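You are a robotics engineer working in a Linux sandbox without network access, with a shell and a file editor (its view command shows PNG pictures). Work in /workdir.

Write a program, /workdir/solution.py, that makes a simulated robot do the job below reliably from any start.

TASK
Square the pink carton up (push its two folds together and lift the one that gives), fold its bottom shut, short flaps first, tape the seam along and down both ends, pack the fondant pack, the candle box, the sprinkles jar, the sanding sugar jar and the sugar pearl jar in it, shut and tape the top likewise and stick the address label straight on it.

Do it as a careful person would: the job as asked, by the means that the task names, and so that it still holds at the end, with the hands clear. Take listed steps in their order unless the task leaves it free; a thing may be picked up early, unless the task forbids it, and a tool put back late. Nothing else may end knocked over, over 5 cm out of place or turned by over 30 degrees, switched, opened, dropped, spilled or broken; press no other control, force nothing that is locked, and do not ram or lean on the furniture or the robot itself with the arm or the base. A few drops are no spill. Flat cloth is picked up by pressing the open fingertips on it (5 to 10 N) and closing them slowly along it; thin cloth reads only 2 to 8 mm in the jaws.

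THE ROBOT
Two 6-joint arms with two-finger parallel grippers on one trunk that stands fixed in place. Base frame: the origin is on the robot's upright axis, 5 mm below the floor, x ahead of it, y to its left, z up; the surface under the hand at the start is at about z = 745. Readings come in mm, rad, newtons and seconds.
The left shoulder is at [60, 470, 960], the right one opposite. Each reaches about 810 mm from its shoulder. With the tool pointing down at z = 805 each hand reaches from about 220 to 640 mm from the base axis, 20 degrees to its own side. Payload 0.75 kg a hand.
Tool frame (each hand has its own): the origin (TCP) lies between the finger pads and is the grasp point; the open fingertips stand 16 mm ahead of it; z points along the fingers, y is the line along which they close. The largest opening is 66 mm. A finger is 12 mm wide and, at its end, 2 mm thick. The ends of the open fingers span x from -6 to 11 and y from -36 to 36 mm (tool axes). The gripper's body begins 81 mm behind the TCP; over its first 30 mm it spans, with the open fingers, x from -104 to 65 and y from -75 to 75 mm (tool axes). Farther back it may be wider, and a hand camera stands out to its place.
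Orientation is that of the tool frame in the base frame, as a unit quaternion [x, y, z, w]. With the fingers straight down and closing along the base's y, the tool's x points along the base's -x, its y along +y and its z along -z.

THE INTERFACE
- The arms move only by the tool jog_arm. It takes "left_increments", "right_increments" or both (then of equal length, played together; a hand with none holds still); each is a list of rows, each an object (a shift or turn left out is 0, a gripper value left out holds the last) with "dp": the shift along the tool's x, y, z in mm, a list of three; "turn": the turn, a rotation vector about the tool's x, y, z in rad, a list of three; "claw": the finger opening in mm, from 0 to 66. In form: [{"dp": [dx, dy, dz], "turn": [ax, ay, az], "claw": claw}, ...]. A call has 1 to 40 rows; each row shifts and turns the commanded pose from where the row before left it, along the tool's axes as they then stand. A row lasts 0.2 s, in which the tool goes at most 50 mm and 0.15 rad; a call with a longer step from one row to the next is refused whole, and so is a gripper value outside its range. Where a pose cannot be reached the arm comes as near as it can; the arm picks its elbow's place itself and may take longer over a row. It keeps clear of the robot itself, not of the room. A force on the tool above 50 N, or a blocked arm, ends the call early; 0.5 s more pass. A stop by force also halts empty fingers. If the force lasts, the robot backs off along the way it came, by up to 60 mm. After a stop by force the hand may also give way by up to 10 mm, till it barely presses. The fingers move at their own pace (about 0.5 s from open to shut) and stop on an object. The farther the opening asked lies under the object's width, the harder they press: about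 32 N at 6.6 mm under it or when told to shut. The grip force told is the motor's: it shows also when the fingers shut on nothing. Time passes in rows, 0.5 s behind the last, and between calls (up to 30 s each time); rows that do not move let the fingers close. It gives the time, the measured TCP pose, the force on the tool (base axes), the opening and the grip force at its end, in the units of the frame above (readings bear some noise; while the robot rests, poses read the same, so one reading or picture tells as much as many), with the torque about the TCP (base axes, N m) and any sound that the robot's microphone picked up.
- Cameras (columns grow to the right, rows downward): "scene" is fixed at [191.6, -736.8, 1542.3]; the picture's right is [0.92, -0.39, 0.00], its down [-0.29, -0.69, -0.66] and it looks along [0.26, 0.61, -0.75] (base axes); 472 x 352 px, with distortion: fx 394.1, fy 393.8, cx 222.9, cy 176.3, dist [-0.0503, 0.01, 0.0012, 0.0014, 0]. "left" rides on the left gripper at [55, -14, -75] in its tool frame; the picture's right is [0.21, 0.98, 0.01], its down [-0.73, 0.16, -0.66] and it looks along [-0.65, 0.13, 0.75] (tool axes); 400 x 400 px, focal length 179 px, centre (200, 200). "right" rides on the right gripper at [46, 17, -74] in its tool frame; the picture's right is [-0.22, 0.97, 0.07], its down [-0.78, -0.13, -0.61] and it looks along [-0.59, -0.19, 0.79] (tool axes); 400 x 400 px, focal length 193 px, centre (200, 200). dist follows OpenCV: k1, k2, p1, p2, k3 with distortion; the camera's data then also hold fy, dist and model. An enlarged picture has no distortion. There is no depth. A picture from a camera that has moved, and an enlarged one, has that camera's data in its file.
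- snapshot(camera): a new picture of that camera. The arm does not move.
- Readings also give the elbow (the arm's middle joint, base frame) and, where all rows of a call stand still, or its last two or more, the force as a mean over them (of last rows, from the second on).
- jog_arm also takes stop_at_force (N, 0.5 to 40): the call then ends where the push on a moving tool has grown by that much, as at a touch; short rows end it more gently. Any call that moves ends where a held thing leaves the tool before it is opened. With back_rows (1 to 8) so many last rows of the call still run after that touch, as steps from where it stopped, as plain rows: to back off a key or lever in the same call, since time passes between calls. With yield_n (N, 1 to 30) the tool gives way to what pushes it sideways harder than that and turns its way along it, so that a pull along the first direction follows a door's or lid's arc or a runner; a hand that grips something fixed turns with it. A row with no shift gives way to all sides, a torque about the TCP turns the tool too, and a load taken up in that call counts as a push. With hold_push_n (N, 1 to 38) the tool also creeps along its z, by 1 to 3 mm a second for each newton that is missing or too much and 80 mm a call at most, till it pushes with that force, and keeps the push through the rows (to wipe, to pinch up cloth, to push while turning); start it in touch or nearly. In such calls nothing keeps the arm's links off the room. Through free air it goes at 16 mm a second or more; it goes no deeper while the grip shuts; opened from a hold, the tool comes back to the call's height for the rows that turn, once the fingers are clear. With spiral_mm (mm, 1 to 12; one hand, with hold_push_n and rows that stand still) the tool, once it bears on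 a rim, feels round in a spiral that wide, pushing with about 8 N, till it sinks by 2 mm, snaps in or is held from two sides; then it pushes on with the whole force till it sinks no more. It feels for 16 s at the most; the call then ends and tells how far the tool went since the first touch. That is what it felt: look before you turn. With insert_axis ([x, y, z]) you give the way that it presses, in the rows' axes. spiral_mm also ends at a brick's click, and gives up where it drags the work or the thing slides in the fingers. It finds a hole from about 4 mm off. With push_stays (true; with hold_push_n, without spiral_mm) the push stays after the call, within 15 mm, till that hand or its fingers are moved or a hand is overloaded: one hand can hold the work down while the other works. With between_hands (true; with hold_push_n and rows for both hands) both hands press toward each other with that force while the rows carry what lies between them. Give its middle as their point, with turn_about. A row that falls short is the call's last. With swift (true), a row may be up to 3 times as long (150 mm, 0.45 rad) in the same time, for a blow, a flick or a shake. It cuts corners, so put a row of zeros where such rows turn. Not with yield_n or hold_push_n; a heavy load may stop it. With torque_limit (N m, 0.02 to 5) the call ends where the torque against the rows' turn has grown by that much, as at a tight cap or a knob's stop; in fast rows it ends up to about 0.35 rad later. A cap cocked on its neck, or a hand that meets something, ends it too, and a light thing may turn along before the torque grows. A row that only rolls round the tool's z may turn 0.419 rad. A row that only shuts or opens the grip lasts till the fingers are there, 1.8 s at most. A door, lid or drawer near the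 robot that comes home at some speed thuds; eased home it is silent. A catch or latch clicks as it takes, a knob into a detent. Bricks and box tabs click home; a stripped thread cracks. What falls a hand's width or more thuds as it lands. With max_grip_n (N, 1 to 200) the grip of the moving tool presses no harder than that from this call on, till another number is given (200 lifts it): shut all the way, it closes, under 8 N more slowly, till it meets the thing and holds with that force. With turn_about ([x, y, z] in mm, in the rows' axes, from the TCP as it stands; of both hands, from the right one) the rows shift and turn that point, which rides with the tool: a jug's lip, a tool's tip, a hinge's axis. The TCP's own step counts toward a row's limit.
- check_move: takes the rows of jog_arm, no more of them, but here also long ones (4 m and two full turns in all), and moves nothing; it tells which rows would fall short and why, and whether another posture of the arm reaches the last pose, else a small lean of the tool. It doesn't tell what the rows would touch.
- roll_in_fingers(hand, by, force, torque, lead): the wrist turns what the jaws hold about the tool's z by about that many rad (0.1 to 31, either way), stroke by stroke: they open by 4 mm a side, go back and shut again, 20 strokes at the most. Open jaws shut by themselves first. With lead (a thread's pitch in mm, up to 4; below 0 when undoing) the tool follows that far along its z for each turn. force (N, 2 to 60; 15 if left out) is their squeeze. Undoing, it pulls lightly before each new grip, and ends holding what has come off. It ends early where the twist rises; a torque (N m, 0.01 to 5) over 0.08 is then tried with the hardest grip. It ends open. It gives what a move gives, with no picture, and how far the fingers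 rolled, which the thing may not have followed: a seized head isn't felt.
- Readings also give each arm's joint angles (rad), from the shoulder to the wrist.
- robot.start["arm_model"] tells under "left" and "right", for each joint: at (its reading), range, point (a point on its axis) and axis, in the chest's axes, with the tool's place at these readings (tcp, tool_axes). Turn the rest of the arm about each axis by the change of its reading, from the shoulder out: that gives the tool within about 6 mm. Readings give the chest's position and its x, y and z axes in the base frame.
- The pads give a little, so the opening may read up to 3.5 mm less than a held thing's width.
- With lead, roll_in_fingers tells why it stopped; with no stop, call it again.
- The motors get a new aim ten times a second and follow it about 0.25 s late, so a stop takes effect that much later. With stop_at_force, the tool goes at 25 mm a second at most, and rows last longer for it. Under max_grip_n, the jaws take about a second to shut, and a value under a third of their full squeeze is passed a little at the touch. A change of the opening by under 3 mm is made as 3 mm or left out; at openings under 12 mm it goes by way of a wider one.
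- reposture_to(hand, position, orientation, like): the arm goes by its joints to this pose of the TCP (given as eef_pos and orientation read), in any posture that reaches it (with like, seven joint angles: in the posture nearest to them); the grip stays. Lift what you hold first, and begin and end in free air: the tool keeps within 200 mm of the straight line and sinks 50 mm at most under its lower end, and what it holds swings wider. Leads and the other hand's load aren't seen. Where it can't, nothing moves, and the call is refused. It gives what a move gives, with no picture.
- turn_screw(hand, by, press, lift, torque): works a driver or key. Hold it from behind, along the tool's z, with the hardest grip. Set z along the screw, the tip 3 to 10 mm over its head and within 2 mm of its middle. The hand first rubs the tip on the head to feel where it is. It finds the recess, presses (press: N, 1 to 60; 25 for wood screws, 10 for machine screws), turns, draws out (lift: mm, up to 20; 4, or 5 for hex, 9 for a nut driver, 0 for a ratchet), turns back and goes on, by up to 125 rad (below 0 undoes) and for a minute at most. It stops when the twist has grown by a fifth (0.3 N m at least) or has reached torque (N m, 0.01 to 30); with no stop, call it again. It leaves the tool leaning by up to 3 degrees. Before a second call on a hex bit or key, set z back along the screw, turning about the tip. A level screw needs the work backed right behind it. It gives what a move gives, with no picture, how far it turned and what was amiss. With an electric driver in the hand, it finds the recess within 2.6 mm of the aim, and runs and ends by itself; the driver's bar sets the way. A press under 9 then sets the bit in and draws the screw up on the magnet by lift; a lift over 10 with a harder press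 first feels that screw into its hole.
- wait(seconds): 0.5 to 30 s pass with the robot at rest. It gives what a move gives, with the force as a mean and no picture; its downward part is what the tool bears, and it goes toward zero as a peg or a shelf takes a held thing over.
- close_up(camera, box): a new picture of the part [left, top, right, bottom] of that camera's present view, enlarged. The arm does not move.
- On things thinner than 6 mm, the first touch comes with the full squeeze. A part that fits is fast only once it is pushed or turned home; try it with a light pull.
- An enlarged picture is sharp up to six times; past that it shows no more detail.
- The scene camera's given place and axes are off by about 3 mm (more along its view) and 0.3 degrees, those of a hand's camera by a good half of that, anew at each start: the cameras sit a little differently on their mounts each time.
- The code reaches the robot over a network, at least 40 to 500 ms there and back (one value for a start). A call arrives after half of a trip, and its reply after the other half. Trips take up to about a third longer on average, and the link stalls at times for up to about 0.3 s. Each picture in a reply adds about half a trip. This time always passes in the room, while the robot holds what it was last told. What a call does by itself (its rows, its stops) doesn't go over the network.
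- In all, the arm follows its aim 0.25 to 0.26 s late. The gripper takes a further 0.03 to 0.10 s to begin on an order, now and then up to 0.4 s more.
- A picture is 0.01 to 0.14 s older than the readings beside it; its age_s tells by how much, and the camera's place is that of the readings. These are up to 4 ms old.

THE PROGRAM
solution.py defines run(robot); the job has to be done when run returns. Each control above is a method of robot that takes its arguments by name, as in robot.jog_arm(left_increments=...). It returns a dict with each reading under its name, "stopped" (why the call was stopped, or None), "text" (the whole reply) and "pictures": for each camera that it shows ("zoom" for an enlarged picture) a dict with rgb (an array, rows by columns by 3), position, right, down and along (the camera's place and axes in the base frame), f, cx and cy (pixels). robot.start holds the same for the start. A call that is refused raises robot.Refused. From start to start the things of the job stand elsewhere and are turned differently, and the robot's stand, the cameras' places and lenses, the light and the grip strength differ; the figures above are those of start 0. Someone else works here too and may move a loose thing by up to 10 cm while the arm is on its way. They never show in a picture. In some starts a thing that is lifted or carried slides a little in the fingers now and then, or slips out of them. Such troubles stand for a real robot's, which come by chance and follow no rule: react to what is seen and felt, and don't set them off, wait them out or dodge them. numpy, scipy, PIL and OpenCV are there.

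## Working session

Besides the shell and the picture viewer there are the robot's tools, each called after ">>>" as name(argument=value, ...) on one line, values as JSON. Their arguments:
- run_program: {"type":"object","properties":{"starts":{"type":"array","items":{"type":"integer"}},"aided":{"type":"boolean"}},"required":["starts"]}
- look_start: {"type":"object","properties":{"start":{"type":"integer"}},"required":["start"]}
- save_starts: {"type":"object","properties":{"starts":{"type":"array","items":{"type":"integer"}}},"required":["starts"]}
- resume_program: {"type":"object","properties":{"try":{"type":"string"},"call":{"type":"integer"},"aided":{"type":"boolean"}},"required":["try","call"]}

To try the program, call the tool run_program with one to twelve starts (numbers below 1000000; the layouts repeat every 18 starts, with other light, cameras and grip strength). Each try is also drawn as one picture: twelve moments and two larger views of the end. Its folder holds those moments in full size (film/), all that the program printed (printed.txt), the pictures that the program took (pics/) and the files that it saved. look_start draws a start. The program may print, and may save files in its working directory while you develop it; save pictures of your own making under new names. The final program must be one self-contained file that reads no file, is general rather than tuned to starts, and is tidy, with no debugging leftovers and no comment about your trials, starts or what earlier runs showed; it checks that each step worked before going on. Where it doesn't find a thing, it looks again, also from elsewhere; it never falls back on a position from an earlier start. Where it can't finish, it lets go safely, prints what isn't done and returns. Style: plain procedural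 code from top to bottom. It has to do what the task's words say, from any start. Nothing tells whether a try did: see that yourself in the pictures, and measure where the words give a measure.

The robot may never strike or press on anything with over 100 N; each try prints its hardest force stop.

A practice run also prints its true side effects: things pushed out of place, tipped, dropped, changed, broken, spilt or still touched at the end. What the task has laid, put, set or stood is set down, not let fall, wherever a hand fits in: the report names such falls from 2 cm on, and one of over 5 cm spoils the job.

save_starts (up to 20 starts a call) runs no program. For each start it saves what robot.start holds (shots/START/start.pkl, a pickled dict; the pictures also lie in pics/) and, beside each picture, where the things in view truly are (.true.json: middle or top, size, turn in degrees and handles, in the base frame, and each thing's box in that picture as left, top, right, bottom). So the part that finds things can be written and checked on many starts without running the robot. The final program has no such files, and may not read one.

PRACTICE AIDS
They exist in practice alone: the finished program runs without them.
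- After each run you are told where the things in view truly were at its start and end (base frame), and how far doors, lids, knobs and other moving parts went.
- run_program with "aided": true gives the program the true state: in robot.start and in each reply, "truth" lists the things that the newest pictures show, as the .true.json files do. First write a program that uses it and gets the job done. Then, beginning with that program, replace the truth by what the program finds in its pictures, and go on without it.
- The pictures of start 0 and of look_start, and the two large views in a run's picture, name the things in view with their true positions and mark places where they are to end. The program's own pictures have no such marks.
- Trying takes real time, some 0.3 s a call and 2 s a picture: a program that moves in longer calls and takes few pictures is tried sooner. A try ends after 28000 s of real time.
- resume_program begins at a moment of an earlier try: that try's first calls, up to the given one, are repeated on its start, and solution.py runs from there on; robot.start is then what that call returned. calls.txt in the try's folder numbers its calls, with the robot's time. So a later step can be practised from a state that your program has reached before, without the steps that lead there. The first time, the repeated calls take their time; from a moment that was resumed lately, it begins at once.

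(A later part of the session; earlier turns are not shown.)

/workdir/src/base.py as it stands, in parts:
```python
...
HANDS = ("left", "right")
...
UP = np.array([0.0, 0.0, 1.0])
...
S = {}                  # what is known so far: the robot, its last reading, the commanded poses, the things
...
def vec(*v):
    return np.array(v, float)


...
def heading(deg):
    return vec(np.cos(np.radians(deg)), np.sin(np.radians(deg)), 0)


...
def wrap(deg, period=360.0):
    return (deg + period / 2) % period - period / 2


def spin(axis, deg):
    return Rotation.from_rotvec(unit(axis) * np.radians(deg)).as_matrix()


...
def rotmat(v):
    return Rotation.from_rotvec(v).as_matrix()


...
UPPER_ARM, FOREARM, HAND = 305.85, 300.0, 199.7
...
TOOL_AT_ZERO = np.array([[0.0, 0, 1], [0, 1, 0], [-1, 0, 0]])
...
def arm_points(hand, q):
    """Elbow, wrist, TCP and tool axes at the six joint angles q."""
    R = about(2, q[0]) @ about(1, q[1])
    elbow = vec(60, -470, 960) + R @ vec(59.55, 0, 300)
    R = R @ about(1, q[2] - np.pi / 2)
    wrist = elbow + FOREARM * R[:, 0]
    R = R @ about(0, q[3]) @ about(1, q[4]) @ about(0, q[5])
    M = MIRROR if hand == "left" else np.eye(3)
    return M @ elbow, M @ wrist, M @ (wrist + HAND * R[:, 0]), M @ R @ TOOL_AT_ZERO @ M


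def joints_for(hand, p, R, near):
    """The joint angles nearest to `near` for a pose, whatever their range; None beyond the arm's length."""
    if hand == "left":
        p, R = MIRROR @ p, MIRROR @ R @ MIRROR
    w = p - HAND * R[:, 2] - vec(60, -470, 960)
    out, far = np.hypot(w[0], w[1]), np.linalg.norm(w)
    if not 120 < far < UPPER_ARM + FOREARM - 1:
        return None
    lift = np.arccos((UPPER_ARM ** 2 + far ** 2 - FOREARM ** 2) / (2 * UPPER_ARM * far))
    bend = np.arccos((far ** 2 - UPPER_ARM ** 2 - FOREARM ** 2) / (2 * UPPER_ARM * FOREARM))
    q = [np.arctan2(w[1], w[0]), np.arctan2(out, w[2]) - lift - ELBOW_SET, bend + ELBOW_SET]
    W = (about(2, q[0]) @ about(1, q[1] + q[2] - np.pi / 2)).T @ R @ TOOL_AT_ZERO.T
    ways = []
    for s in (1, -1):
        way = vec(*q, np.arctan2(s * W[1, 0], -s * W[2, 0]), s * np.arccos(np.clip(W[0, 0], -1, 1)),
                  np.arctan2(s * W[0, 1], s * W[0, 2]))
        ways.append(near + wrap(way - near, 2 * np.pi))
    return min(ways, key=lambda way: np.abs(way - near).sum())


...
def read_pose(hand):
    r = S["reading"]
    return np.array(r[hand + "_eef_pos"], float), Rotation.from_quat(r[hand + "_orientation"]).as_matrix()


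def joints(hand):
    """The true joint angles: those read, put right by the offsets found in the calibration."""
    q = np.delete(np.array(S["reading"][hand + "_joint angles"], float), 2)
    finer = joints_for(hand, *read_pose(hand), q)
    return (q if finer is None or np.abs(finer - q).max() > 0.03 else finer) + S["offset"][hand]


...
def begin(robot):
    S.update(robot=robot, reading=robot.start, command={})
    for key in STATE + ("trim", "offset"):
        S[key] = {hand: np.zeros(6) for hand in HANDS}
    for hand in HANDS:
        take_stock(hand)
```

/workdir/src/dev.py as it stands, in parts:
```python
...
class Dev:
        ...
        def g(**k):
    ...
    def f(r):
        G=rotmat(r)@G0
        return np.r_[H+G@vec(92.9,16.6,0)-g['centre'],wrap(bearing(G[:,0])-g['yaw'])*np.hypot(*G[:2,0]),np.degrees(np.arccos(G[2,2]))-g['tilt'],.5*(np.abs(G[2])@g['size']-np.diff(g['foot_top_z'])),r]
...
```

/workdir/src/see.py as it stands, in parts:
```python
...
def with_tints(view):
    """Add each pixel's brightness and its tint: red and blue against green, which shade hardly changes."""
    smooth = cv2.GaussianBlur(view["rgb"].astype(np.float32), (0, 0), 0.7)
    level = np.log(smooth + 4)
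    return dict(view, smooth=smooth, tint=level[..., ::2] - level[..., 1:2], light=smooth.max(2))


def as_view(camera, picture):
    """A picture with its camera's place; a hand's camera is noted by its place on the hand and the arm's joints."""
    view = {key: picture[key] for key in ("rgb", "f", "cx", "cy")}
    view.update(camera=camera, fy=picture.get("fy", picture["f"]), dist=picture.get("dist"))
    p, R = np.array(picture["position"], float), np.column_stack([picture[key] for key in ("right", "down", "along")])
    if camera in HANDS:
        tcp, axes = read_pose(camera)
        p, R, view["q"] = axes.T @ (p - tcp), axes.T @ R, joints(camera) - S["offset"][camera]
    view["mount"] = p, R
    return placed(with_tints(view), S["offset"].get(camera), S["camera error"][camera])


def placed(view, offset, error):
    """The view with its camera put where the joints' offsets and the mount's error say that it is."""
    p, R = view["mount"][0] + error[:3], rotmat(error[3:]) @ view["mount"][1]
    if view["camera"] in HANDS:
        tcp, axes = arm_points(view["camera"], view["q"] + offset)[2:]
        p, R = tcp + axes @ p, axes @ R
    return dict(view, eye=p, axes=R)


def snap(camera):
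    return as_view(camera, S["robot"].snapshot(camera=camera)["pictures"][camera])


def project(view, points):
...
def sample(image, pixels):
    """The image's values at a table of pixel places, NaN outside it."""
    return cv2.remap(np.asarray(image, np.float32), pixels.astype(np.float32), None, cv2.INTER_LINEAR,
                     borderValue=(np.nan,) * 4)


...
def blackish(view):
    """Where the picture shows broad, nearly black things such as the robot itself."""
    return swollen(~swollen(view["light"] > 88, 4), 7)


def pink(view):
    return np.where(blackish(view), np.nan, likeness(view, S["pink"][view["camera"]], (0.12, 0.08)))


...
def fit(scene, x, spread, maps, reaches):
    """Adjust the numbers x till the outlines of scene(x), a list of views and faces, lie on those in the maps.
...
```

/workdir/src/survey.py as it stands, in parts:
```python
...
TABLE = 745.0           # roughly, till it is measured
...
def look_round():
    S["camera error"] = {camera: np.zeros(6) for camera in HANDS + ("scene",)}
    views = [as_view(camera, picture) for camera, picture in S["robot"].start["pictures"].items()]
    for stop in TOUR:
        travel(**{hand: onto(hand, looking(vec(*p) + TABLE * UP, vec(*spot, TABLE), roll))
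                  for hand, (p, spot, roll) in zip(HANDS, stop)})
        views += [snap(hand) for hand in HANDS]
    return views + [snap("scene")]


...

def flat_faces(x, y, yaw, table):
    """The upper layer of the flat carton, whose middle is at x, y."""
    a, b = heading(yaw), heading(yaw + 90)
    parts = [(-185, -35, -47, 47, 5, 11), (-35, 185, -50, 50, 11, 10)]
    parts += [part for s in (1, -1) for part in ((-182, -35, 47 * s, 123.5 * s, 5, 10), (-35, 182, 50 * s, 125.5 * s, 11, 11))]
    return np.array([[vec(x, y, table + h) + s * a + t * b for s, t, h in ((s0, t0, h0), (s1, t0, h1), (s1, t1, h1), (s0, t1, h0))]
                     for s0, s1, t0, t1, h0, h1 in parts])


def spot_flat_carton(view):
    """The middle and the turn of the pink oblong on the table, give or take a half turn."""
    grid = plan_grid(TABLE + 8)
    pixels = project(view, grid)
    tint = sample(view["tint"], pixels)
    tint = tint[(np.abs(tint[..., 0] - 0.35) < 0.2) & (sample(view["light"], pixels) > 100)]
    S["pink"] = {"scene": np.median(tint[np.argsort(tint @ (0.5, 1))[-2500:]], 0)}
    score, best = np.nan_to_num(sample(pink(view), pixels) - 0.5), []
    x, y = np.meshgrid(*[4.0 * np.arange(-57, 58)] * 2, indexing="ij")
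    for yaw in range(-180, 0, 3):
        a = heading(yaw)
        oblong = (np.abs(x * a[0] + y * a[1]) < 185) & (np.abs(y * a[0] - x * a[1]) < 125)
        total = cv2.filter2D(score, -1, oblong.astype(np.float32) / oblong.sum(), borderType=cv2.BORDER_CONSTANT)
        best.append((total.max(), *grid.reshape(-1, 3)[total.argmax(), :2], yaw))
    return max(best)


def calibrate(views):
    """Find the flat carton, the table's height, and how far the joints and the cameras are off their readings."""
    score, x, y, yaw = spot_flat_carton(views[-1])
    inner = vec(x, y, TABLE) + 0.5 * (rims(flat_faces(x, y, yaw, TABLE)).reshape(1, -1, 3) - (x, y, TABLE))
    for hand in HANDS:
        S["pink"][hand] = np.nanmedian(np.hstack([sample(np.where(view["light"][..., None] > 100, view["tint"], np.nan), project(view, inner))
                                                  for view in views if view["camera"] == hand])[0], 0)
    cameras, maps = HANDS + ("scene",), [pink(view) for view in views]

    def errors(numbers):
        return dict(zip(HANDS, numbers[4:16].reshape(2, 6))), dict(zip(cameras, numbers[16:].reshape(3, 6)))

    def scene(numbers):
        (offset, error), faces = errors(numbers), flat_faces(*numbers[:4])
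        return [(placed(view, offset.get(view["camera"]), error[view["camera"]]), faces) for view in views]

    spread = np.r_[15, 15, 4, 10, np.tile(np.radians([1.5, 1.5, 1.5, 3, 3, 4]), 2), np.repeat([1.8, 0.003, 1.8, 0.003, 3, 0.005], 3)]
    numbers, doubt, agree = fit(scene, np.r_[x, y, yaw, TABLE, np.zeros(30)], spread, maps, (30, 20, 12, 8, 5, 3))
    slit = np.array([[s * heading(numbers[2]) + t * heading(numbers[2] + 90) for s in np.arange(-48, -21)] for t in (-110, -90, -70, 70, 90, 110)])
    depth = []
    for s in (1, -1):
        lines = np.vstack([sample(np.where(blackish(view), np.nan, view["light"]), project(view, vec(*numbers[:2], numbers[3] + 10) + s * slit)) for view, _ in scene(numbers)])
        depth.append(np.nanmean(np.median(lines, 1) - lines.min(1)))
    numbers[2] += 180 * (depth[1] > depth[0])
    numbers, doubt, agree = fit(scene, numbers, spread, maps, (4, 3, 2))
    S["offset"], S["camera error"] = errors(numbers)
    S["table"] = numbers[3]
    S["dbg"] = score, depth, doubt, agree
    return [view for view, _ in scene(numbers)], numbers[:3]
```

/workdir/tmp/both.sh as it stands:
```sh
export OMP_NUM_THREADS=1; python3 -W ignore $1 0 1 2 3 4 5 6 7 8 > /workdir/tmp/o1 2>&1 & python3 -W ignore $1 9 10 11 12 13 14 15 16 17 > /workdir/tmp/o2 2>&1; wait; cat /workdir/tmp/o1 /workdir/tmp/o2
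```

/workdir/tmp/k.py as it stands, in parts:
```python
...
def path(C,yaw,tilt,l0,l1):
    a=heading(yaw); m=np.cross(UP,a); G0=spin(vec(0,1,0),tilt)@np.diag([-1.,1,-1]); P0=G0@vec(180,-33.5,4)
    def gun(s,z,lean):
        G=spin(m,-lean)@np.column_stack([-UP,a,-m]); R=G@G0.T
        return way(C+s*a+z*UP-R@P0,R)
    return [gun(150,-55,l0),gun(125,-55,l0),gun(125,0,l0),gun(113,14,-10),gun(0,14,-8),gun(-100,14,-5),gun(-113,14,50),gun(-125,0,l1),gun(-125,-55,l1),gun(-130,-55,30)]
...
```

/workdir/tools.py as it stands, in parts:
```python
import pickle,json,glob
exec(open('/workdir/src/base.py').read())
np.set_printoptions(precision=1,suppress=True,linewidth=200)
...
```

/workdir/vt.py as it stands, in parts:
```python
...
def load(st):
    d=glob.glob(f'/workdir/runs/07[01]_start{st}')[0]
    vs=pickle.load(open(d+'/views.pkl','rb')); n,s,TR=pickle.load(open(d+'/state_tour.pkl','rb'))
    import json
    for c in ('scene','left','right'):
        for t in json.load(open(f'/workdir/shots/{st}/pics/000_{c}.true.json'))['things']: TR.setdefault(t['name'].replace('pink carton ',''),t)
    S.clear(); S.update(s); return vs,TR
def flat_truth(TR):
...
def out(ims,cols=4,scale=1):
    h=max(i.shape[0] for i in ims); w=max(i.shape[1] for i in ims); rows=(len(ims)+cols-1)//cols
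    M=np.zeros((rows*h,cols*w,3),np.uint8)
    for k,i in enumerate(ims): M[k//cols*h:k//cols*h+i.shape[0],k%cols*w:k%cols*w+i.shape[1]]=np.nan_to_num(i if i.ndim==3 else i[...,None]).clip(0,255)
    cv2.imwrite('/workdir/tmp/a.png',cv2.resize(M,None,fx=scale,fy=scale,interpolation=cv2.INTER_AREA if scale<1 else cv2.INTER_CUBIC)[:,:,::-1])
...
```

```bash
cd /workdir && python3 - <<'E'
s=open('src/base.py').read()
s=s.replace("""    return M @ elbow, M @ wrist, M @ (wrist + HAND * R[:, 0]), M @ R @ TOOL_AT_ZERO @ M
""","""    return *(np.array([elbow, wrist, wrist + HAND * R[:, 0]]) @ M + S["base"][hand]), M @ R @ TOOL_AT_ZERO @ M
""")
s=s.replace("""None beyond the arm's length.\"\"\"
    if hand""","""None beyond the arm's length.\"\"\"
    p = p - S["base"][hand]
    if hand""")
s=s.replace("""return np.array(r[hand + "_eef_pos"], float), Rot""","""return r[hand + "_eef_pos"] + S["base"][hand], Rot""")
s=s.replace("S.update(robot=robot, reading=robot.start, command={})","S.update(robot=robot, reading=robot.start, command={}, base={hand: np.zeros(3) for hand in HANDS})")
open('src/base.py','w').write(s)
s=open('src/see.py').read()
i=s.index("def as_view"); j=s.index("def snap")
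s=s[:i]+'''def as_view(camera, picture):
    """A picture with its camera's place; a hand's camera is noted by its place on the hand and the arm's joints."""
    view = dict(camera=camera, rgb=picture["rgb"], f=picture["f"], fy=picture.get("fy", picture["f"]),
                cx=picture["cx"] - 0.5, cy=picture["cy"] - 0.5, dist=picture.get("dist"))
    p, R = np.array(picture["position"], float), np.column_stack([picture[key] for key in ("right", "down", "along")])
    if camera in HANDS:
        tcp, axes = read_pose(camera)
        p, R, view["q"] = axes.T @ (p + S["base"][camera] - tcp), axes.T @ R, joints(camera) - S["offset"][camera]
    return placed(with_tints(dict(view, mount=(p, R))))


def placed(view):
    """The view with its camera put where the calibration says that it is."""
    camera = view["camera"]
    p, R = view["mount"][0] + S["mount"][camera][:3], rotmat(S["mount"][camera][3:]) @ view["mount"][1]
    if camera in HANDS:
        tcp, axes = arm_points(camera, view["q"] + S["offset"][camera])[2:]
        p, R = tcp + axes @ p, axes @ R
    return dict(view, eye=p, axes=R)


'''+s[j:]
open('src/see.py','w').write(s)
s=open('src/survey.py').read()
s=s.replace('S["camera error"] = {','S["mount"] = {')
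s=s[:s.index('def flat_faces')]+'''def flat_faces(x, y, yaw, table):
    """The flat carton as it is seen from above, its middle at x, y."""
    a, b = heading(yaw), heading(yaw + 90)
    parts = [(-186, -35, -47, 47, 5, 10.5), (-35, 186, -50, 50, 10.5, 10)]
    for s in (1, -1):
        parts += [(-183, -35, 47 * s, 125.5 * s, 5, 10), (-35, 183, 50 * s, 127 * s, 11, 11.5)]
    return np.array([[vec(x, y, table + h) + s * a + t * b for s, t, h in ((s0, t0, h0), (s1, t0, h1), (s1, t1, h1), (s0, t1, h0))]
                     for s0, s1, t0, t1, h0, h1 in parts])


'''+s[s.index('def spot_flat_carton'):s.index('    cameras, maps')]+'''    maps = [pink(view) for view in views]

    def scene(numbers):
        S["offset"], S["base"] = dict(zip(HANDS, numbers[4:16].reshape(2, 6))), dict(zip(HANDS, numbers[16:22].reshape(2, 3)))
        S["mount"] = dict(zip(HANDS + ("scene",), numbers[22:].reshape(3, 6)))
        faces = flat_faces(*numbers[:4])
        return [(placed(view), faces) for view in views]

    spread = np.r_[15, 15, 4, 10, np.tile(np.radians([1.2, 1, 1, 3, 3, 4]), 2), np.tile([8, 2.5, 3], 2),
                   np.repeat([1.8, 0.003, 1.8, 0.003, 3, 0.005], 3)]
    numbers = fit(scene, np.r_[x, y, yaw, TABLE, np.zeros(36)], spread, maps, (30, 20, 12, 8, 5))[0]
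    slit = np.array([[s * heading(numbers[2]) + t * heading(numbers[2] + 90) for s in np.arange(-48, -21)] for t in (-110, -90, -70, 70, 90, 110)])
    depth = []
    for s in (1, -1):
        lines = np.vstack([sample(np.where(blackish(view), np.nan, view["light"]), project(view, vec(*numbers[:2], numbers[3] + 10) + s * slit)) for view, _ in scene(numbers)])
        depth.append(np.nanmean(np.median(lines, 1) - lines.min(1)))
    yaw += 180 * (depth[1] > depth[0])
    numbers, doubt, agree = fit(scene, np.r_[x, y, yaw, TABLE, np.zeros(36)], spread, maps, (30, 20, 12, 8, 5, 4, 3, 2))
    S["table"] = numbers[3]
    S["dbg"] = score, depth, doubt, agree
    return [view for view, _ in scene(numbers)], numbers[:3]
'''
open('src/survey.py','w').write(s)
s=open('vt.py').read()
s=s.replace("S.clear(); S.update(s); return vs,TR","""S.clear(); S.update(s); S['mount']=S['camera error']; S['base']={h:np.zeros(3) for h in HANDS}
    return [with_tints(dict(v,cx=v['cx']-.5,cy=v['cy']-.5)) for v in vs],TR""")
s+='''
def cal(st):
    vs,TR=load(st); f=f'/workdir/tmp/cal{st}.pkl'
    import os
    if not os.path.exists(f): n=calibrate(vs)[1]; pickle.dump((dict(S),n),open(f,'wb'))
    s,n=pickle.load(open(f,'rb')); S.update(s); C,yaw=flat_truth(TR); M=C+75*heading(yaw); Q=spin(UP,n[2]-yaw)
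    for t in TR.values():
        if 'centre' in t: t['centre']=vec(*n[:2],S['table'])+Q@(t['centre']-M)
        if 'handles' in t: t['handles']=[vec(*n[:2],S['table'])+Q@(t['handles'][0]-M)]
        if 'yaw' in t: t['yaw']+=wrap(n[2]-yaw)
    S['flat']=n
    return [placed(v) for v in vs],TR
def rectv(v,O,u,w,ur,wr,s=1.,grid=20,im=None):
    U,V=np.meshgrid(np.arange(ur[0],ur[1],s),np.arange(wr[1],wr[0],-s))
    im=np.nan_to_num(sample(v['rgb'] if im is None else im,project(v,O+U[...,None]*u+V[...,None]*w))).astype(np.uint8)
    if grid:
        im[(np.abs(wrap(U,grid))<s/2+1e-6)&(np.abs(wrap(V,4*s))<s/2+1e-6)]=(0,255,0); im[(np.abs(wrap(V,grid))<s/2+1e-6)&(np.abs(wrap(U,4*s))<s/2+1e-6)]=(0,255,0)
        for x in range(int(ur[0])//grid*grid+grid,int(ur[1]),grid): cv2.putText(im,str(x),(int((x-ur[0])/s)-8,10),0,0.35,(255,255,255))
        for x in range(int(wr[0])//grid*grid+grid,int(wr[1]),grid): cv2.putText(im,str(x),(0,int((wr[1]-x)/s)+3),0,0.35,(255,255,255))
    return im
'''
open('vt.py','w').write(s)
E
cat > tmp/c1.py <<'E'
exec(open('/workdir/vt.py').read())
for st in map(int,sys.argv[1:]):
    C,yaw=flat_truth(load(st)[1]); vs,TR=cal(st); x,y,w=S['flat']; sc,dp,db,ag=S['dbg']; m=np.concatenate(S['edges'][1]); g=TR['blue tape gun']; l,f=TR['address label'],TR['label feeder']
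    print(st,vec(x,y,S['table'])-C-75*heading(yaw),f"{wrap(w-yaw):.1f}",ag.sum(),f"{1.48*np.median(abs(m)):.2f}",g['size'],(g['centre']-g['handles'][0])@spin(UP,g['yaw']),round(l['yaw']),((l['centre']-f['centre'])@spin(UP,f['yaw'])).round(),round(l['yaw']-f['yaw']))
E
sh tmp/both.sh tmp/c1.py; python3 -W ignore - <<'E'
exec(open('/workdir/vt.py').read())
vs,TR=cal(9); g=TR['blue tape gun']; u=heading(g['yaw']); w=np.cross(UP,u); H=g['handles'][0]; f=TR['label feeder']; e=heading(f['yaw']+90)
out([rectv(vs[14],H+14*UP,u,w,(-80,280),(-100,110),.6),rectv(vs[16],H+26*UP,u,w,(-80,280),(-100,110),.6),rectv(vs[-1],H+26*UP,u,w,(-80,280),(-100,110),.6),rectv(vs[5],f['centre']+37*UP,e,np.cross(UP,e),(-240,120),(-100,110),.6),vs[3]['rgb'][:350],vs[9]['rgb'][:350]],3)
E
```

```text
0 [-3.7 -3.6  2.7] -0.2 1367 0.39 [307.0, 125.0, 58.0] [93.3 17.   0. ] -91 [ -1. -26.  38.] 0
1 [-2.1  1.4  1.3] 0.4 1441 0.38 [307.0, 125.0, 58.0] [93.9 17.3  0. ] -67 [ -0. -26.  38.] 0
2 [ 2.1 -1.2  1. ] 0.2 1254 0.30 [307.0, 125.0, 58.0] [93.5 19.   0. ] -107 [ -0. -26.  38.] 0
3 [ 0.1 -0.5  0.7] 0.1 1493 0.28 [307.0, 125.0, 58.0] [93.4 17.1  0. ] -71 [  1. -26.  38.] 0
4 [1.2 1.2 0.6] 0.2 1457 0.34 [307.0, 125.0, 58.0] [93.  18.3  0. ] -105 [ -0. -27.  38.] 0
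5 [-6.7  2.4 -3. ] 0.4 1354 0.30 [307.0, 125.0, 58.0] [93.8 16.4  0. ] -101 [  0. -26.  38.] 0
6 [-5.9  0.9  1.3] 0.3 1439 0.38 [307.0, 125.0, 58.0] [93.7 16.3  0. ] -80 [ -1. -26.  37.] 0
7 [ 2.7 -0.4  1.7] 0.1 1406 0.33 [307.0, 125.0, 58.0] [93.9 17.2  0. ] -92 [ -0. -26.  38.] 0
8 [ 0.1  0.1 -3.1] 0.4 1461 0.32 [307.0, 125.0, 58.0] [93.8 17.3  0. ] -116 [  0. -25.  38.] 0
9 [0.3 1.  0.9] 0.3 1370 0.27 [307.0, 125.0, 58.0] [93.8 17.5  0. ] -99 [ -0. -25.  38.] 0
10 [0.6 0.4 3. ] 0.1 1173 0.31 [307.0, 125.0, 58.0] [93.2 17.   0. ] -95 [  0. -26.  38.] 0
11 [-4.2 -1.3  0.9] -0.1 1357 0.27 [307.0, 125.0, 58.0] [92.9 16.6  0. ] -110 [  0. -27.  38.] 0
12 [6.9 0.4 0.2] -0.2 1332 0.35 [307.0, 125.0, 58.0] [93.3 17.2  0. ] -93 [  0. -26.  37.] 0
13 [ 2.2 -0.5  1.7] 0.1 1440 0.36 [307.0, 125.0, 58.0] [93.4 17.   0. ] -82 [  0. -26.  38.] 0
14 [-0.8 -0.1  1.6] 0.1 1490 0.37 [307.0, 125.0, 58.0] [93.6 16.9  0. ] -84 [  0. -25.  38.] 0
15 [-2.8 -0.2  0.7] 0.1 1283 0.32 [307.0, 125.0, 58.0] [92.8 16.7  0. ] -94 [ -0. -26.  37.] 0
16 [-2.5 -1.  -0.7] 0.1 1436 0.35 [307.0, 125.0, 58.0] [93.2 17.4  0. ] -95 [  0. -26.  37.] 0
17 [-3.6  2.8  1. ] 0.4 1418 0.30 [307.0, 125.0, 58.0] [93.5 18.   0. ] -98 [ -0. -25.  37.] 0
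```

View /workdir/tmp/a.png

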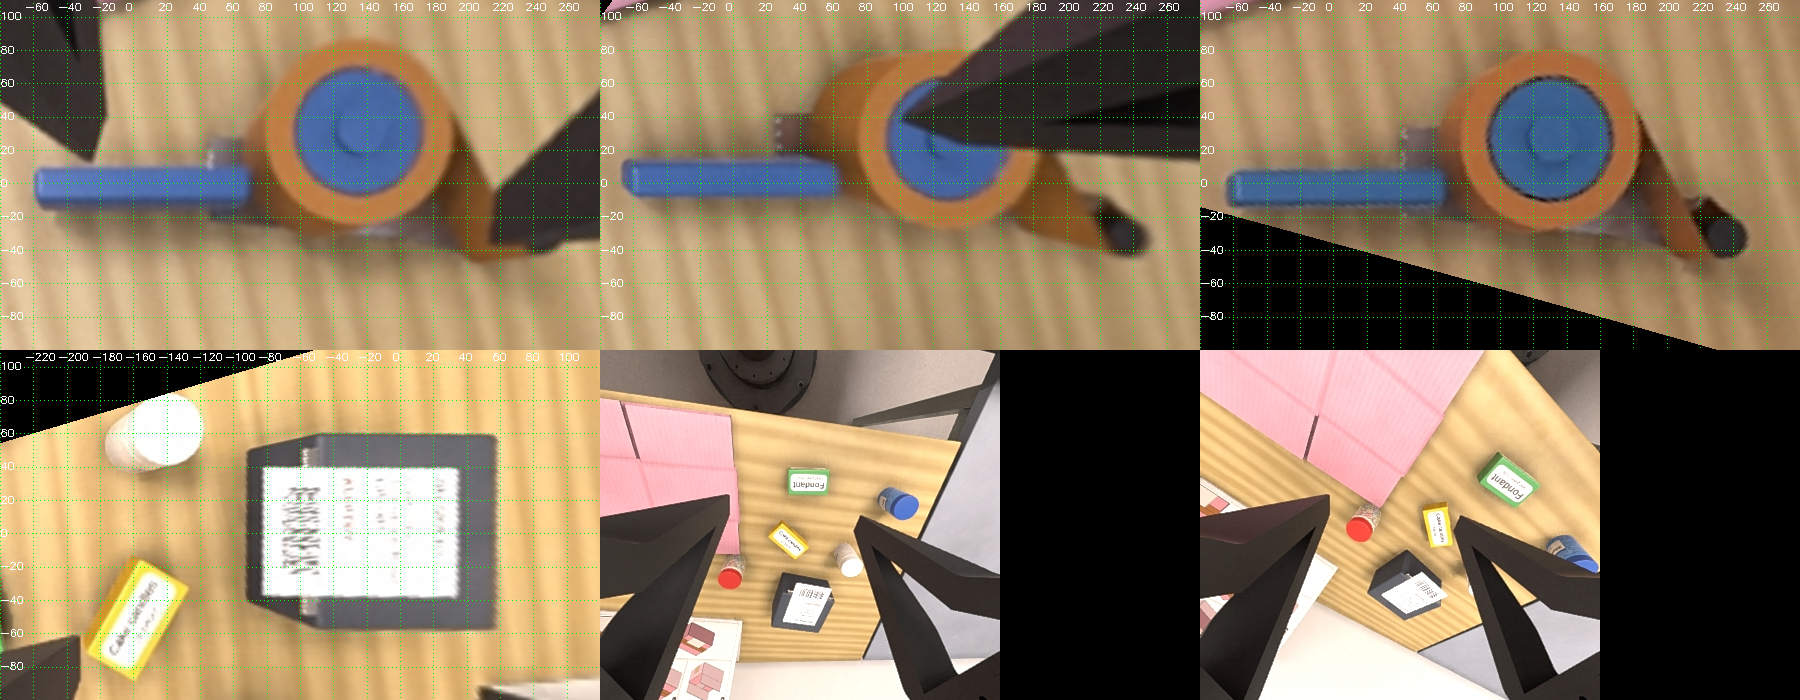

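```bash
cd /workdir && python3 -W ignore - <<'E'
exec(open('/workdir/vt.py').read())
np.set_printoptions(precision=2)
A={}
for st in range(18):
    vs,TR=cal(st); P={}
    def L(k,pts): t=TR[k]; return t['centre']+(np.array(pts)*t['size']/2)@spin(UP,t['yaw']).T
    for k in ('sprinkles jar','sanding sugar jar','sugar pearl jar'): P[k]=L(k,[(0,0,1),(.4,0,1),(0,.4,1)])
    for k in ('fondant pack','candle box'): P[k]=L(k,[(a*.9,b*.8,1) for a in(1,-1) for b in (1,-1)])
    P['label']=L('address label',[(.9,0,0),(-.9,0,0),(0,.9,0)]); P['feeder']=L('label feeder',[(.85,0,1),(-.85,0,1),(0,.85,1)])
    g=TR['blue tape gun']; G=lambda p:g['handles'][0]+np.array(p)@spin(UP,g['yaw']).T
    P['handle']=G([(0,0,10),(30,0,10),(132,27,26)]); P['roll']=G([(132,72,26),(177,27,26),(132,-18,26)])
    P['table']=np.array([[560,y,S['table']] for y in range(-600,300,60)])
    for k,p in P.items():
        for cam in HANDS+('scene',):
            x=np.concatenate([sample(np.dstack([v['tint']-S['pink'][cam]+(.32,.06),v['light']]),project(v,p[None]))[0] for v in vs if v['camera']==cam]); x=x[x[:,2]>(75 if k!='feeder' else 0)]
            if len(x)>2: A.setdefault(k,[]).append(np.median(x,0))
for k,a in A.items(): print(k,*np.percentile(a,[0,4,50,96,100],axis=0).T)
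E
```

```text
sprinkles jar [0.52 0.63 1.06 1.27 1.36] [-0.15 -0.13  0.1   0.32  0.33] [149.41 163.97 219.59 253.78 254.82]
sanding sugar jar [-0.57 -0.56 -0.4  -0.2  -0.04] [0.26 0.35 0.45 0.55 0.57] [120.16 138.29 178.29 216.14 230.45]
sugar pearl jar [-0.07 -0.04 -0.    0.05  0.08] [-0.06 -0.06 -0.02  0.04  0.08] [194.92 208.46 235.16 254.83 254.93]
fondant pack [-0.42 -0.38 -0.19 -0.    0.14] [-0.62 -0.52 -0.36 -0.19 -0.18] [129.82 135.09 167.38 206.02 218.58]
candle box [0.02 0.06 0.12 0.18 0.18] [-1.06 -0.86 -0.53 -0.31 -0.04] [105.6  176.3  219.46 250.06 253.26]
label [-0.08 -0.04  0.01  0.05  0.08] [-0.08 -0.06 -0.01  0.04  0.06] [182.22 191.21 228.49 249.75 254.46]
feeder [-0.09 -0.07 -0.    0.08  0.12] [-0.08 -0.06  0.02  0.09  0.1 ] [ 63.38  68.49  85.   118.74 129.99]
handle [-0.56 -0.53 -0.36 -0.17 -0.11] [0.23 0.25 0.33 0.43 0.45] [112.73 120.89 142.84 168.85 178.96]
roll [0.24 0.25 0.36 0.42 0.42] [-0.84 -0.81 -0.58 -0.23 -0.14] [123.1  140.44 163.94 197.78 215.23]
table [0.09 0.12 0.23 0.31 0.32] [-0.63 -0.49 -0.14  0.06  0.06] [132.66 146.36 187.06 230.69 253.69]
```

```bash
cd /workdir && cat src/goods.py
```

```text
# ---------------------------------------------------------------- room for the hands

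def block(centre, axes, size, round=False):
    return dict(centre=np.array(centre, float), axes=axes, size=np.array(size, float), round=round)


def gap(points, blocks):
    """The least distance from the points to the blocks, below zero inside one."""
    least = 1000.0
    for b in blocks:
        local = np.abs((points - b["centre"]) @ b["axes"])
        if b["round"]:
            local[:, 0], local[:, 1] = np.hypot(local[:, 0], local[:, 1]), 0
        out = local - b["size"] / 2
        least = min(least, (np.linalg.norm(np.maximum(out, 0), axis=1) + np.minimum(out.max(1), 0)).min())
    return least


def lattice(*spans):
    return np.stack(np.meshgrid(*[np.linspace(*span) for span in spans]), -1).reshape(-1, len(spans))


def hand_points(p, R, claw):
    u, v, t = lattice((-1, 1, 3), (-1, 1, 2), (0, 1, 7)).T
    return p + np.vstack([np.column_stack([u * (7 + 23 * t), v * (claw / 2 + 3 + 22 * t), TIP - 97 * t]),
                          lattice((-25, 25, 2), (-75, 75, 9), (-111, -81, 3)),
                          lattice((40, 65, 2), (-30, 30, 4), (-100, -70, 3)),
                          lattice((-111, -60, 4), (-21, 21, 3), (-140, -96, 3)),
                          lattice((-35, 35, 3), (-35, 35, 3), (-200, -120, 4))]) @ R.T


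def carton_blocks(box, folds):
    """The carton's body and its upper flaps, which are folded in by the angles given."""
    C, a, m = box
    height = C[2] - S["table"]
    blocks = [block(C - height / 2 * UP, np.column_stack([a, m, UP]), (226, 156, height))]
    for flap, angle in folds.items():
        out, side, hinge, length = flap_hinge(box, flap)
        ray = spin(np.cross(out, UP), angle) @ UP
        blocks.append(block(hinge + 37.5 * ray, np.column_stack([side, ray, np.cross(side, ray)]), (length, 75, 12)))
    return blocks


def stretch(hand, p, R):
    return np.linalg.norm(p - HAND * R[:, 2] - vec(60, 470 * SIDE[hand], 960))


def reaches(hand, *path, most=592):
    try:
        return max(stretch(hand, w["p"], w["R"]) for w in path) < most and joint_room(posture(hand, *path)) > 0.1
    except Failed:
        return False


def obstacles(but=None):
    return [b for name, b in S["things"].items() if name != but] + S["carton blocks"]


# ---------------------------------------------------------------- the goods

GRIP_FORCE = {"fondant pack": 5, "candle box": 6, "red jar": 15, "blue jar": 15, "white jar": 15}
PLACES = {"fondant pack": (0, -8), "candle box": (0, -8), "red jar": (64, -34), "blue jar": (64, 36), "white jar": (-64, 0)}


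def grip_point(thing):
    return thing["centre"] + (thing["size"][2] / 2 - (5 if thing["round"] else 1)) * UP


def best_grip(hand, name, tilts):
    """The clearest way for a hand to take a thing from above, as its merit and the tool's axes."""
    thing, others, grips = S["things"][name], obstacles(name), [(-1000, None)]
    p = grip_point(thing)
    for yaw in range(0, 360, 15 if thing["round"] else 180):
        for tilt in tilts:
            R = aim(-UP, x=spin(UP, yaw) @ thing["axes"][:, 0]) @ spin(vec(0, 1, 0), tilt)
            if reaches(hand, way(p - 80 * R[:, 2], R), way(p, R), way(p + 60 * UP, R)):
                room = gap(np.vstack([hand_points(p - back * R[:, 2], R, 66) for back in (0, 30, 60)]), others)
                grips.append((min(room, 25) - 0.15 * abs(tilt) - 0.2 * max(stretch(hand, p, R) - 570, 0)
                              - abs(posture(hand, way(p, R))[5]), R))
    return max(grips, key=lambda grip: grip[0])


def aloft(hand, p, R, height):
    """A way point above p, drawn in toward the shoulder as far as the arm needs."""
    p, inward = vec(p[0], p[1], max(p[2], S["table"] + height)), unit(vec(60 - p[0], 470 * SIDE[hand] - p[1], 0))
    while stretch(hand, p, R) > 585:
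        p = p + 5 * inward
    return way(p, R)


def pick(hand, name, R):
    p = grip_point(S["things"][name])
    over = way(p - 80 * R[:, 2], R, 66)
    travel(**{hand: [aloft(hand, *aimed(hand), 210), onto(hand, dict(aloft(hand, over["p"], R, 210), claw=66), over), over]})
    move(**{hand: [way(p), way()]}, speed=90)
    move(**{hand: [way(claw=0)] + [way()] * 4}, max_grip_n=GRIP_FORCE[name])
    rep('grip', hand)


def put(hand, name, p, R, height):
    width = opening(hand)
    here = aimed(hand)
    travel(**{hand: [way(here[0] + 50 * UP), aloft(hand, *here, height), onto(hand, aloft(hand, p, R, height), way(p + 50 * UP, R)), way(p + 50 * UP)]})
    move(**{hand: [way(p - UP), way()]}, speed=60)
    rep('put', hand)
    move(**{hand: [way(claw=min(width + 10, 66)), way(), way(p - 50 * R[:, 2]), aloft(hand, p - 50 * R[:, 2], R, 210)]}, speed=120, max_grip_n=200)


def shift(hand, name, R, spots):
    """Take a thing to the clearest of the spots on the table; a box is laid across."""
    thing, others, ways = S["things"][name], obstacles(name), []
    body = lattice((-0.5, 0.5, 4), (-0.5, 0.5, 3), (0, 0.5, 2)) * thing["size"] @ thing["axes"].T
    for spot, merit in spots:
        centre = vec(spot[0], spot[1], thing["centre"][2])
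        p = grip_point(dict(thing, centre=centre))
        for yaw in range(0, 360, 30 if thing["round"] else 180):
            Q = spin(UP, yaw + 75 - bearing(thing["axes"][:, 0]))
            if reaches(hand, way(p - 50 * Q @ R[:, 2], Q @ R), way(p + 50 * UP, Q @ R), way(p, Q @ R)):
                room = gap(np.vstack([centre + body @ Q.T] + [hand_points(p + up * UP, Q @ R, 60) for up in (0, 40)]), others)
                ways.append((min(room, 25) + merit - abs(posture(hand, way(p, Q @ R))[5]), centre, p, Q))
    merit, centre, p, Q = max(ways, key=lambda w: w[0])
    log('shift', name, merit, centre)
    pick(hand, name, R)
    put(hand, name, p, Q @ R, thing["size"][2] + 95)
    thing.update(centre=centre, axes=Q @ thing["axes"])


def pack():
    floor = 6
    for name in GRIP_FORCE:
        box = C, a, m = see_carton()
        S["carton blocks"] = carton_blocks(box, {"left": -53, "right": -53, "near": -40, "far": -40})
        thing = S["things"][name]
        if best_grip("right", name, (0,))[0] < 8:
            spots = [C + s * a + d * m for s, d in lattice((-185, -140, 4), (165, 195, 3))]
            spots = [(spot, -0.5 * max(np.hypot(spot[0] - 60, spot[1] + 470) - 570, 0)) for spot in spots if spot[0] > S["edge"] + 30]
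            shift("left", name, best_grip("left", name, (0, -20, 20, -35, 35))[1], spots)
            travel(left=onto("left", way(vec(330, 270, S["table"] + 230), aimed("left")[1])))
            see_goods()
        merit, R = best_grip("right", name, (0,))
        log(name, merit)
        pick("right", name, R)
        p = C + PLACES[name][0] * a + PLACES[name][1] * m
        p[2] = grip_point(thing)[2] + (6 if thing["round"] else floor)
        put("right", name, p, aim(-UP, x=-m), thing["size"][2] + 180)
        floor += thing["size"][2]
        del S["things"][name]
        mark(name.split()[0])
```

```bash
cd /workdir && cat src/flaps.py src/tape.py
```

```text
# ---------------------------------------------------------------- the flaps

def flap_hinge(box, flap):
    """The way out of the carton at an upper flap, the way along its hinge, the hinge's middle and its length."""
    C, a, m = box
    return {"near": (-a, m, C - 111.5 * a - 3.5 * UP, 146), "far": (a, m, C + 111.5 * a - 3.5 * UP, 146),
            "left": (m, a, C + 76.5 * m, 220), "right": (-m, a, C - 76.5 * m, 220)}[flap]


def on_flap(box, flap, angle, radius, R, along=0.0, face=1, press=0.0, claw=0, finger=0):
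    """A way point with the fingertips on a flap that is folded in by `angle`, on its outer (1) or inner (-1) face.

    `along` is the place along the hinge, ahead or to the left; `finger` picks one fingertip of an open hand."""
    out, side, hinge, _ = flap_hinge(box, flap)
    s, c = np.sin(np.radians(angle)), np.cos(np.radians(angle))
    normal = face * (c * out + s * UP)
    tip = hinge + along * side + radius * (c * UP - s * out) + 3 * normal
    return way(tip - R @ vec(0, finger * (claw / 2 + 1), TIP), R, claw, -press * normal)


def raised(point, by):
    return dict(point, p=point["p"] + (by * UP if np.isscalar(by) else by), push=None)


def slant(direction, pitch):
    return unit(direction) * np.cos(np.radians(pitch)) - UP * np.sin(np.radians(pitch))


def set_carton(place, yaw):
    C, a, m = see_carton()
    R, p, by = aim(0.3 * a - UP, x=-a), C - 76.5 * m + 55 * UP, yaw - bearing(a)
    swing = [way(C + (vec(*place, C[2]) - C) * t + spin(UP, by * t) @ (p - C), spin(UP, by * t) @ R) for t in np.linspace(0, 1, 6)]
    travel(right=onto("right", way(p + 60 * UP, R, 50), *swing))
    move(right=[way(p, R), way(claw=0), way()] + swing + [way(), way(claw=40), way(), raised(swing[-1], 70)], speed=80, turn=0.08)


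def splay(kind, most):
    box = C, a, m = see_carton()
    arcs = {}
    for hand, flap in zip(HANDS, kind):
        R = aim(-UP - (m - 0.4 * a if hand == "left" else -0.6 * m), x=-UP)
        arcs[hand] = [on_flap(box, flap, angle, radius, R, face=-1, press=press) for angle, radius, press in
                      ((40, 70, 0), (10, 55, 1), (-0.3 * most, 48, 3), (-0.6 * most, 48, 4), (-0.8 * most, 48, 5), (-most, 48, 6), (-0.5 * most, 52, 0))]
    travel(**{hand: [onto(hand, raised(arc[0], 45), *arc), arc[0]] for hand, arc in arcs.items()})
    move(**{hand: arc[1:] + [raised(arc[-1], 70)] for hand, arc in arcs.items()}, speed=70)


def erect():
    box = C, a, m = see_carton()
    arcs = {}
    for hand in HANDS:
        R = aim(-SIDE[hand] * m - 0.45 * UP, x=-UP)
        arcs[hand] = [on_flap(box, hand, angle, radius, R, press=press, claw=50) for angle, radius, press in
                      ((-75, 100, 0), (-55, 55, 1), (-25, 55, 3), (6, 55, 4), (-40, 60, 0))]
    travel(**{hand: [onto(hand, raised(arc[0], 90), *arc), arc[0]] for hand, arc in arcs.items()})
    move(**{hand: arc[1:] + [raised(arc[-1], 130)] for hand, arc in arcs.items()}, speed=70)


def short_flaps(start):
    box = C, a, m = S["box"] = see_carton()
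    fork = spin(slant(a, 30), 15) @ aim(slant(a, 30), x=-UP)
    steps = ((start - 25, 65 - start / 2, 0), (start, 55, 1), (0, 48, 2), (25, 48, 3), (50, 48, 3), (75, 48, 4), (97, 48, 8))
    near = [on_flap(box, "near", angle, radius, fork, 35, 1, press, 66, -1) for angle, radius, press in steps]
    far = [on_flap(box, "far", angle, radius, aim(np.interp(angle, (-40, 50), (0.7, 0.25)) * m - UP, x=m), 35, 1, press)
           for angle, radius, press in steps]
    travel(left=[onto("left", raised(near[0], 70), *near), near[0]], right=[onto("right", raised(far[0], 70), *far), far[0]])
    rep(); peek(C, 240)
    move(left=near[1:], right=far[1:], speed=60)
    rep(); peek(C, 240); mark('short')
    poke = aim(0.15 * m - UP, x=m)
    move(right=[raised(far[-2], 0), raised(far[-3], 8), raised(on_flap(box, "far", 50, 48, poke, -10), 8)]
         + [on_flap(box, "far", angle, 48, poke, -10, 1, press) for angle, press in ((75, 3), (97, 8))], speed=80)
    rep(); peek(C, 240)
    move(left=[on_flap(box, "near", 97, 47, spin(slant(a, 30), roll) @ aim(slant(a, 30), x=-UP), 30, 1, 10, claw, -1)
               for roll, claw in ((50, 66), (80, 54))], speed=40)
    rep(); peek(C, 240); mark('fork')


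def long_flaps():
    box = C, a, m = S["box"]
    arc = [on_flap(box, "right", angle, radius, aim(slant(m, np.interp(angle, (0, 90), (30, 60))), x=-a), -40, 1, press) for angle, radius, press in
           ((-35, 65, 0), (0, 55, 2), (25, 55, 4), (50, 55, 6), (70, 55, 8), (90, 55, 16))]
    travel(right=[way(aimed("right")[0] + 110 * UP), onto("right", raised(arc[0], 70), *arc), arc[0]])
    peek(C, 240)
    move(right=arc[1:], speed=60)
    rep(); peek(C, 240); mark('right')
    p, R = aimed("left")
    move(left=[way(p + 5 * UP, claw=66), way(p - 80 * a + 15 * UP)], speed=60)
    rep(); peek(C, 240); mark('out')


def hold_seam():
    box = C, a, m = see_carton()
    R = aim(slant(spin(UP, -30) @ a, 42), x=-UP)
    arc = [on_flap(box, "left", angle, radius, R, 30, 1, press, 66, 1) for angle, radius, press in
           ((-25, 65, 0), (15, 52, 1), (45, 48, 3), (70, 47, 6), (90, 47, 24))]
    travel(left=[way(aimed("left")[0] + 90 * UP + 20 * m), onto("left", raised(arc[0], 30), *arc), arc[0]])
    move(left=arc[1:], speed=60)
    rep('hold'); peek(C, 240)
    travel(right=[way(aimed("right")[0] + 40 * UP - 40 * m), way(aimed("right")[0] + 80 * UP - 160 * m)])


# ---------------------------------------------------------------- the tape gun

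GUN_TILT = spin(vec(0, 1, 0), 20)
ROLLER = vec(-183, -33.5, -8) @ GUN_TILT           # in the tool frame
GUN_AXES = GUN_TILT.T @ np.diag([-1.0, 1, -1])


def gun_ways(lift):
    """Way points that roll the gun, which lies on its side, up onto its roller."""
    handle, u = S["gun"]
    v, ways = np.cross(UP, u), []
    R, p, foot = aim(-UP, x=-u) @ GUN_TILT, handle + 45 * u - 6 * UP, handle + 232 * u - 40 * v - 29 * UP
    for t in np.linspace(0, 1, 5):
        Q = spin(UP, -50 * t) @ spin(v, 20 * t) @ spin(u, 70 * t)
        ways.append(way(vec(p[0] - 100 * t, p[1], S["table"] + (Q @ (p - foot))[2] + lift * t), Q @ R))
    return ways


def take_gun():
    ways = gun_ways(0)
    travel(right=onto("right", dict(raised(ways[0], 100), claw=45), *ways))
    move(right=[ways[0], way(claw=0), way()], speed=80, max_grip_n=200)
    rep('gun', 'right')
    move(right=ways[1:] + [raised(ways[-1], 170)], speed=100)


def return_gun():
    ways = gun_ways(12)[::-1]
    travel(right=onto("right", raised(ways[0], 170), *ways))
    move(right=ways + [way(claw=45), way(), raised(ways[-1], 120)], speed=100)


def roll_tape():
    box = C, a, m = see_carton()

    def gun(s, z, lean, ahead=0, up=0):
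        R, push = spin(m, -lean) @ np.column_stack([-UP, a, -m]) @ GUN_AXES.T, ahead * a + up * UP
        return way(C + s * a + z * UP - R @ ROLLER, R, push=np.r_[push, np.cross(R @ ROLLER / 1000, push)])

    far = [gun(150, -62, -15), gun(125, -62, -15, -3), gun(125, -62, -15, -3), gun(125, 0, -15, -2, 2), gun(120, 24, -8, -1, 2), gun(90, 22, 0, -1),
           gun(85, 14, 0, -1, -6), gun(75, 14, 0, -1, -8)]
    near = [gun(-95, 14, 10, -1, -8), gun(-112, 15, 20, -1, -2), gun(-138, 14, 35, -1), gun(-142, 0, 52, -1), gun(-135, -18, 59, 0, -1),
            gun(-125, -24, 59, 2, -1), gun(-125, -32, 59, 2, -2), gun(-125, -48, 54, 2, -2)]
    cut = [gun(-126, -48, 42, 2, -2), gun(-130, -48, 30, 2, -2), gun(-180, -20, 30), gun(-190, 60, 0)]
    travel(right=[onto("right", raised(far[0], 30 * UP - 130 * m), *far, *near, *cut), far[0]])
    rp = lambda P=C: (rep(), peek(P, 240), 'blue tape gun' in TR and gunrep(C, a, m))
    rp(C + 100 * a + 50 * UP); mark('pre')
    move(right=far[1:], speed=40); rp(C + 50 * a + 50 * UP)
    R = aim(slant(heading(-90), 52), x=a)
    anchor = on_flap(box, "left", 90, 18, R, -30, 1, 16)
    travel(left=[way(aimed("left")[0] + 40 * UP - 20 * a), way(aimed("left")[0] + 50 * UP - 40 * a + 80 * m), onto("left", raised(anchor, 40 * UP + 20 * m), anchor)])
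    move(left=[raised(anchor, 10), anchor], speed=60); rp(); mark('anchor')
    log(move(right=near, speed=50)); rp(C - 100 * a)
    log(move(right=cut, speed=50)); rp(C - 100 * a)
    travel(left=raised(anchor, 70 * UP + 100 * m), right=raised(cut[-1], 50 * a - 150 * m)); mark('cut')
```

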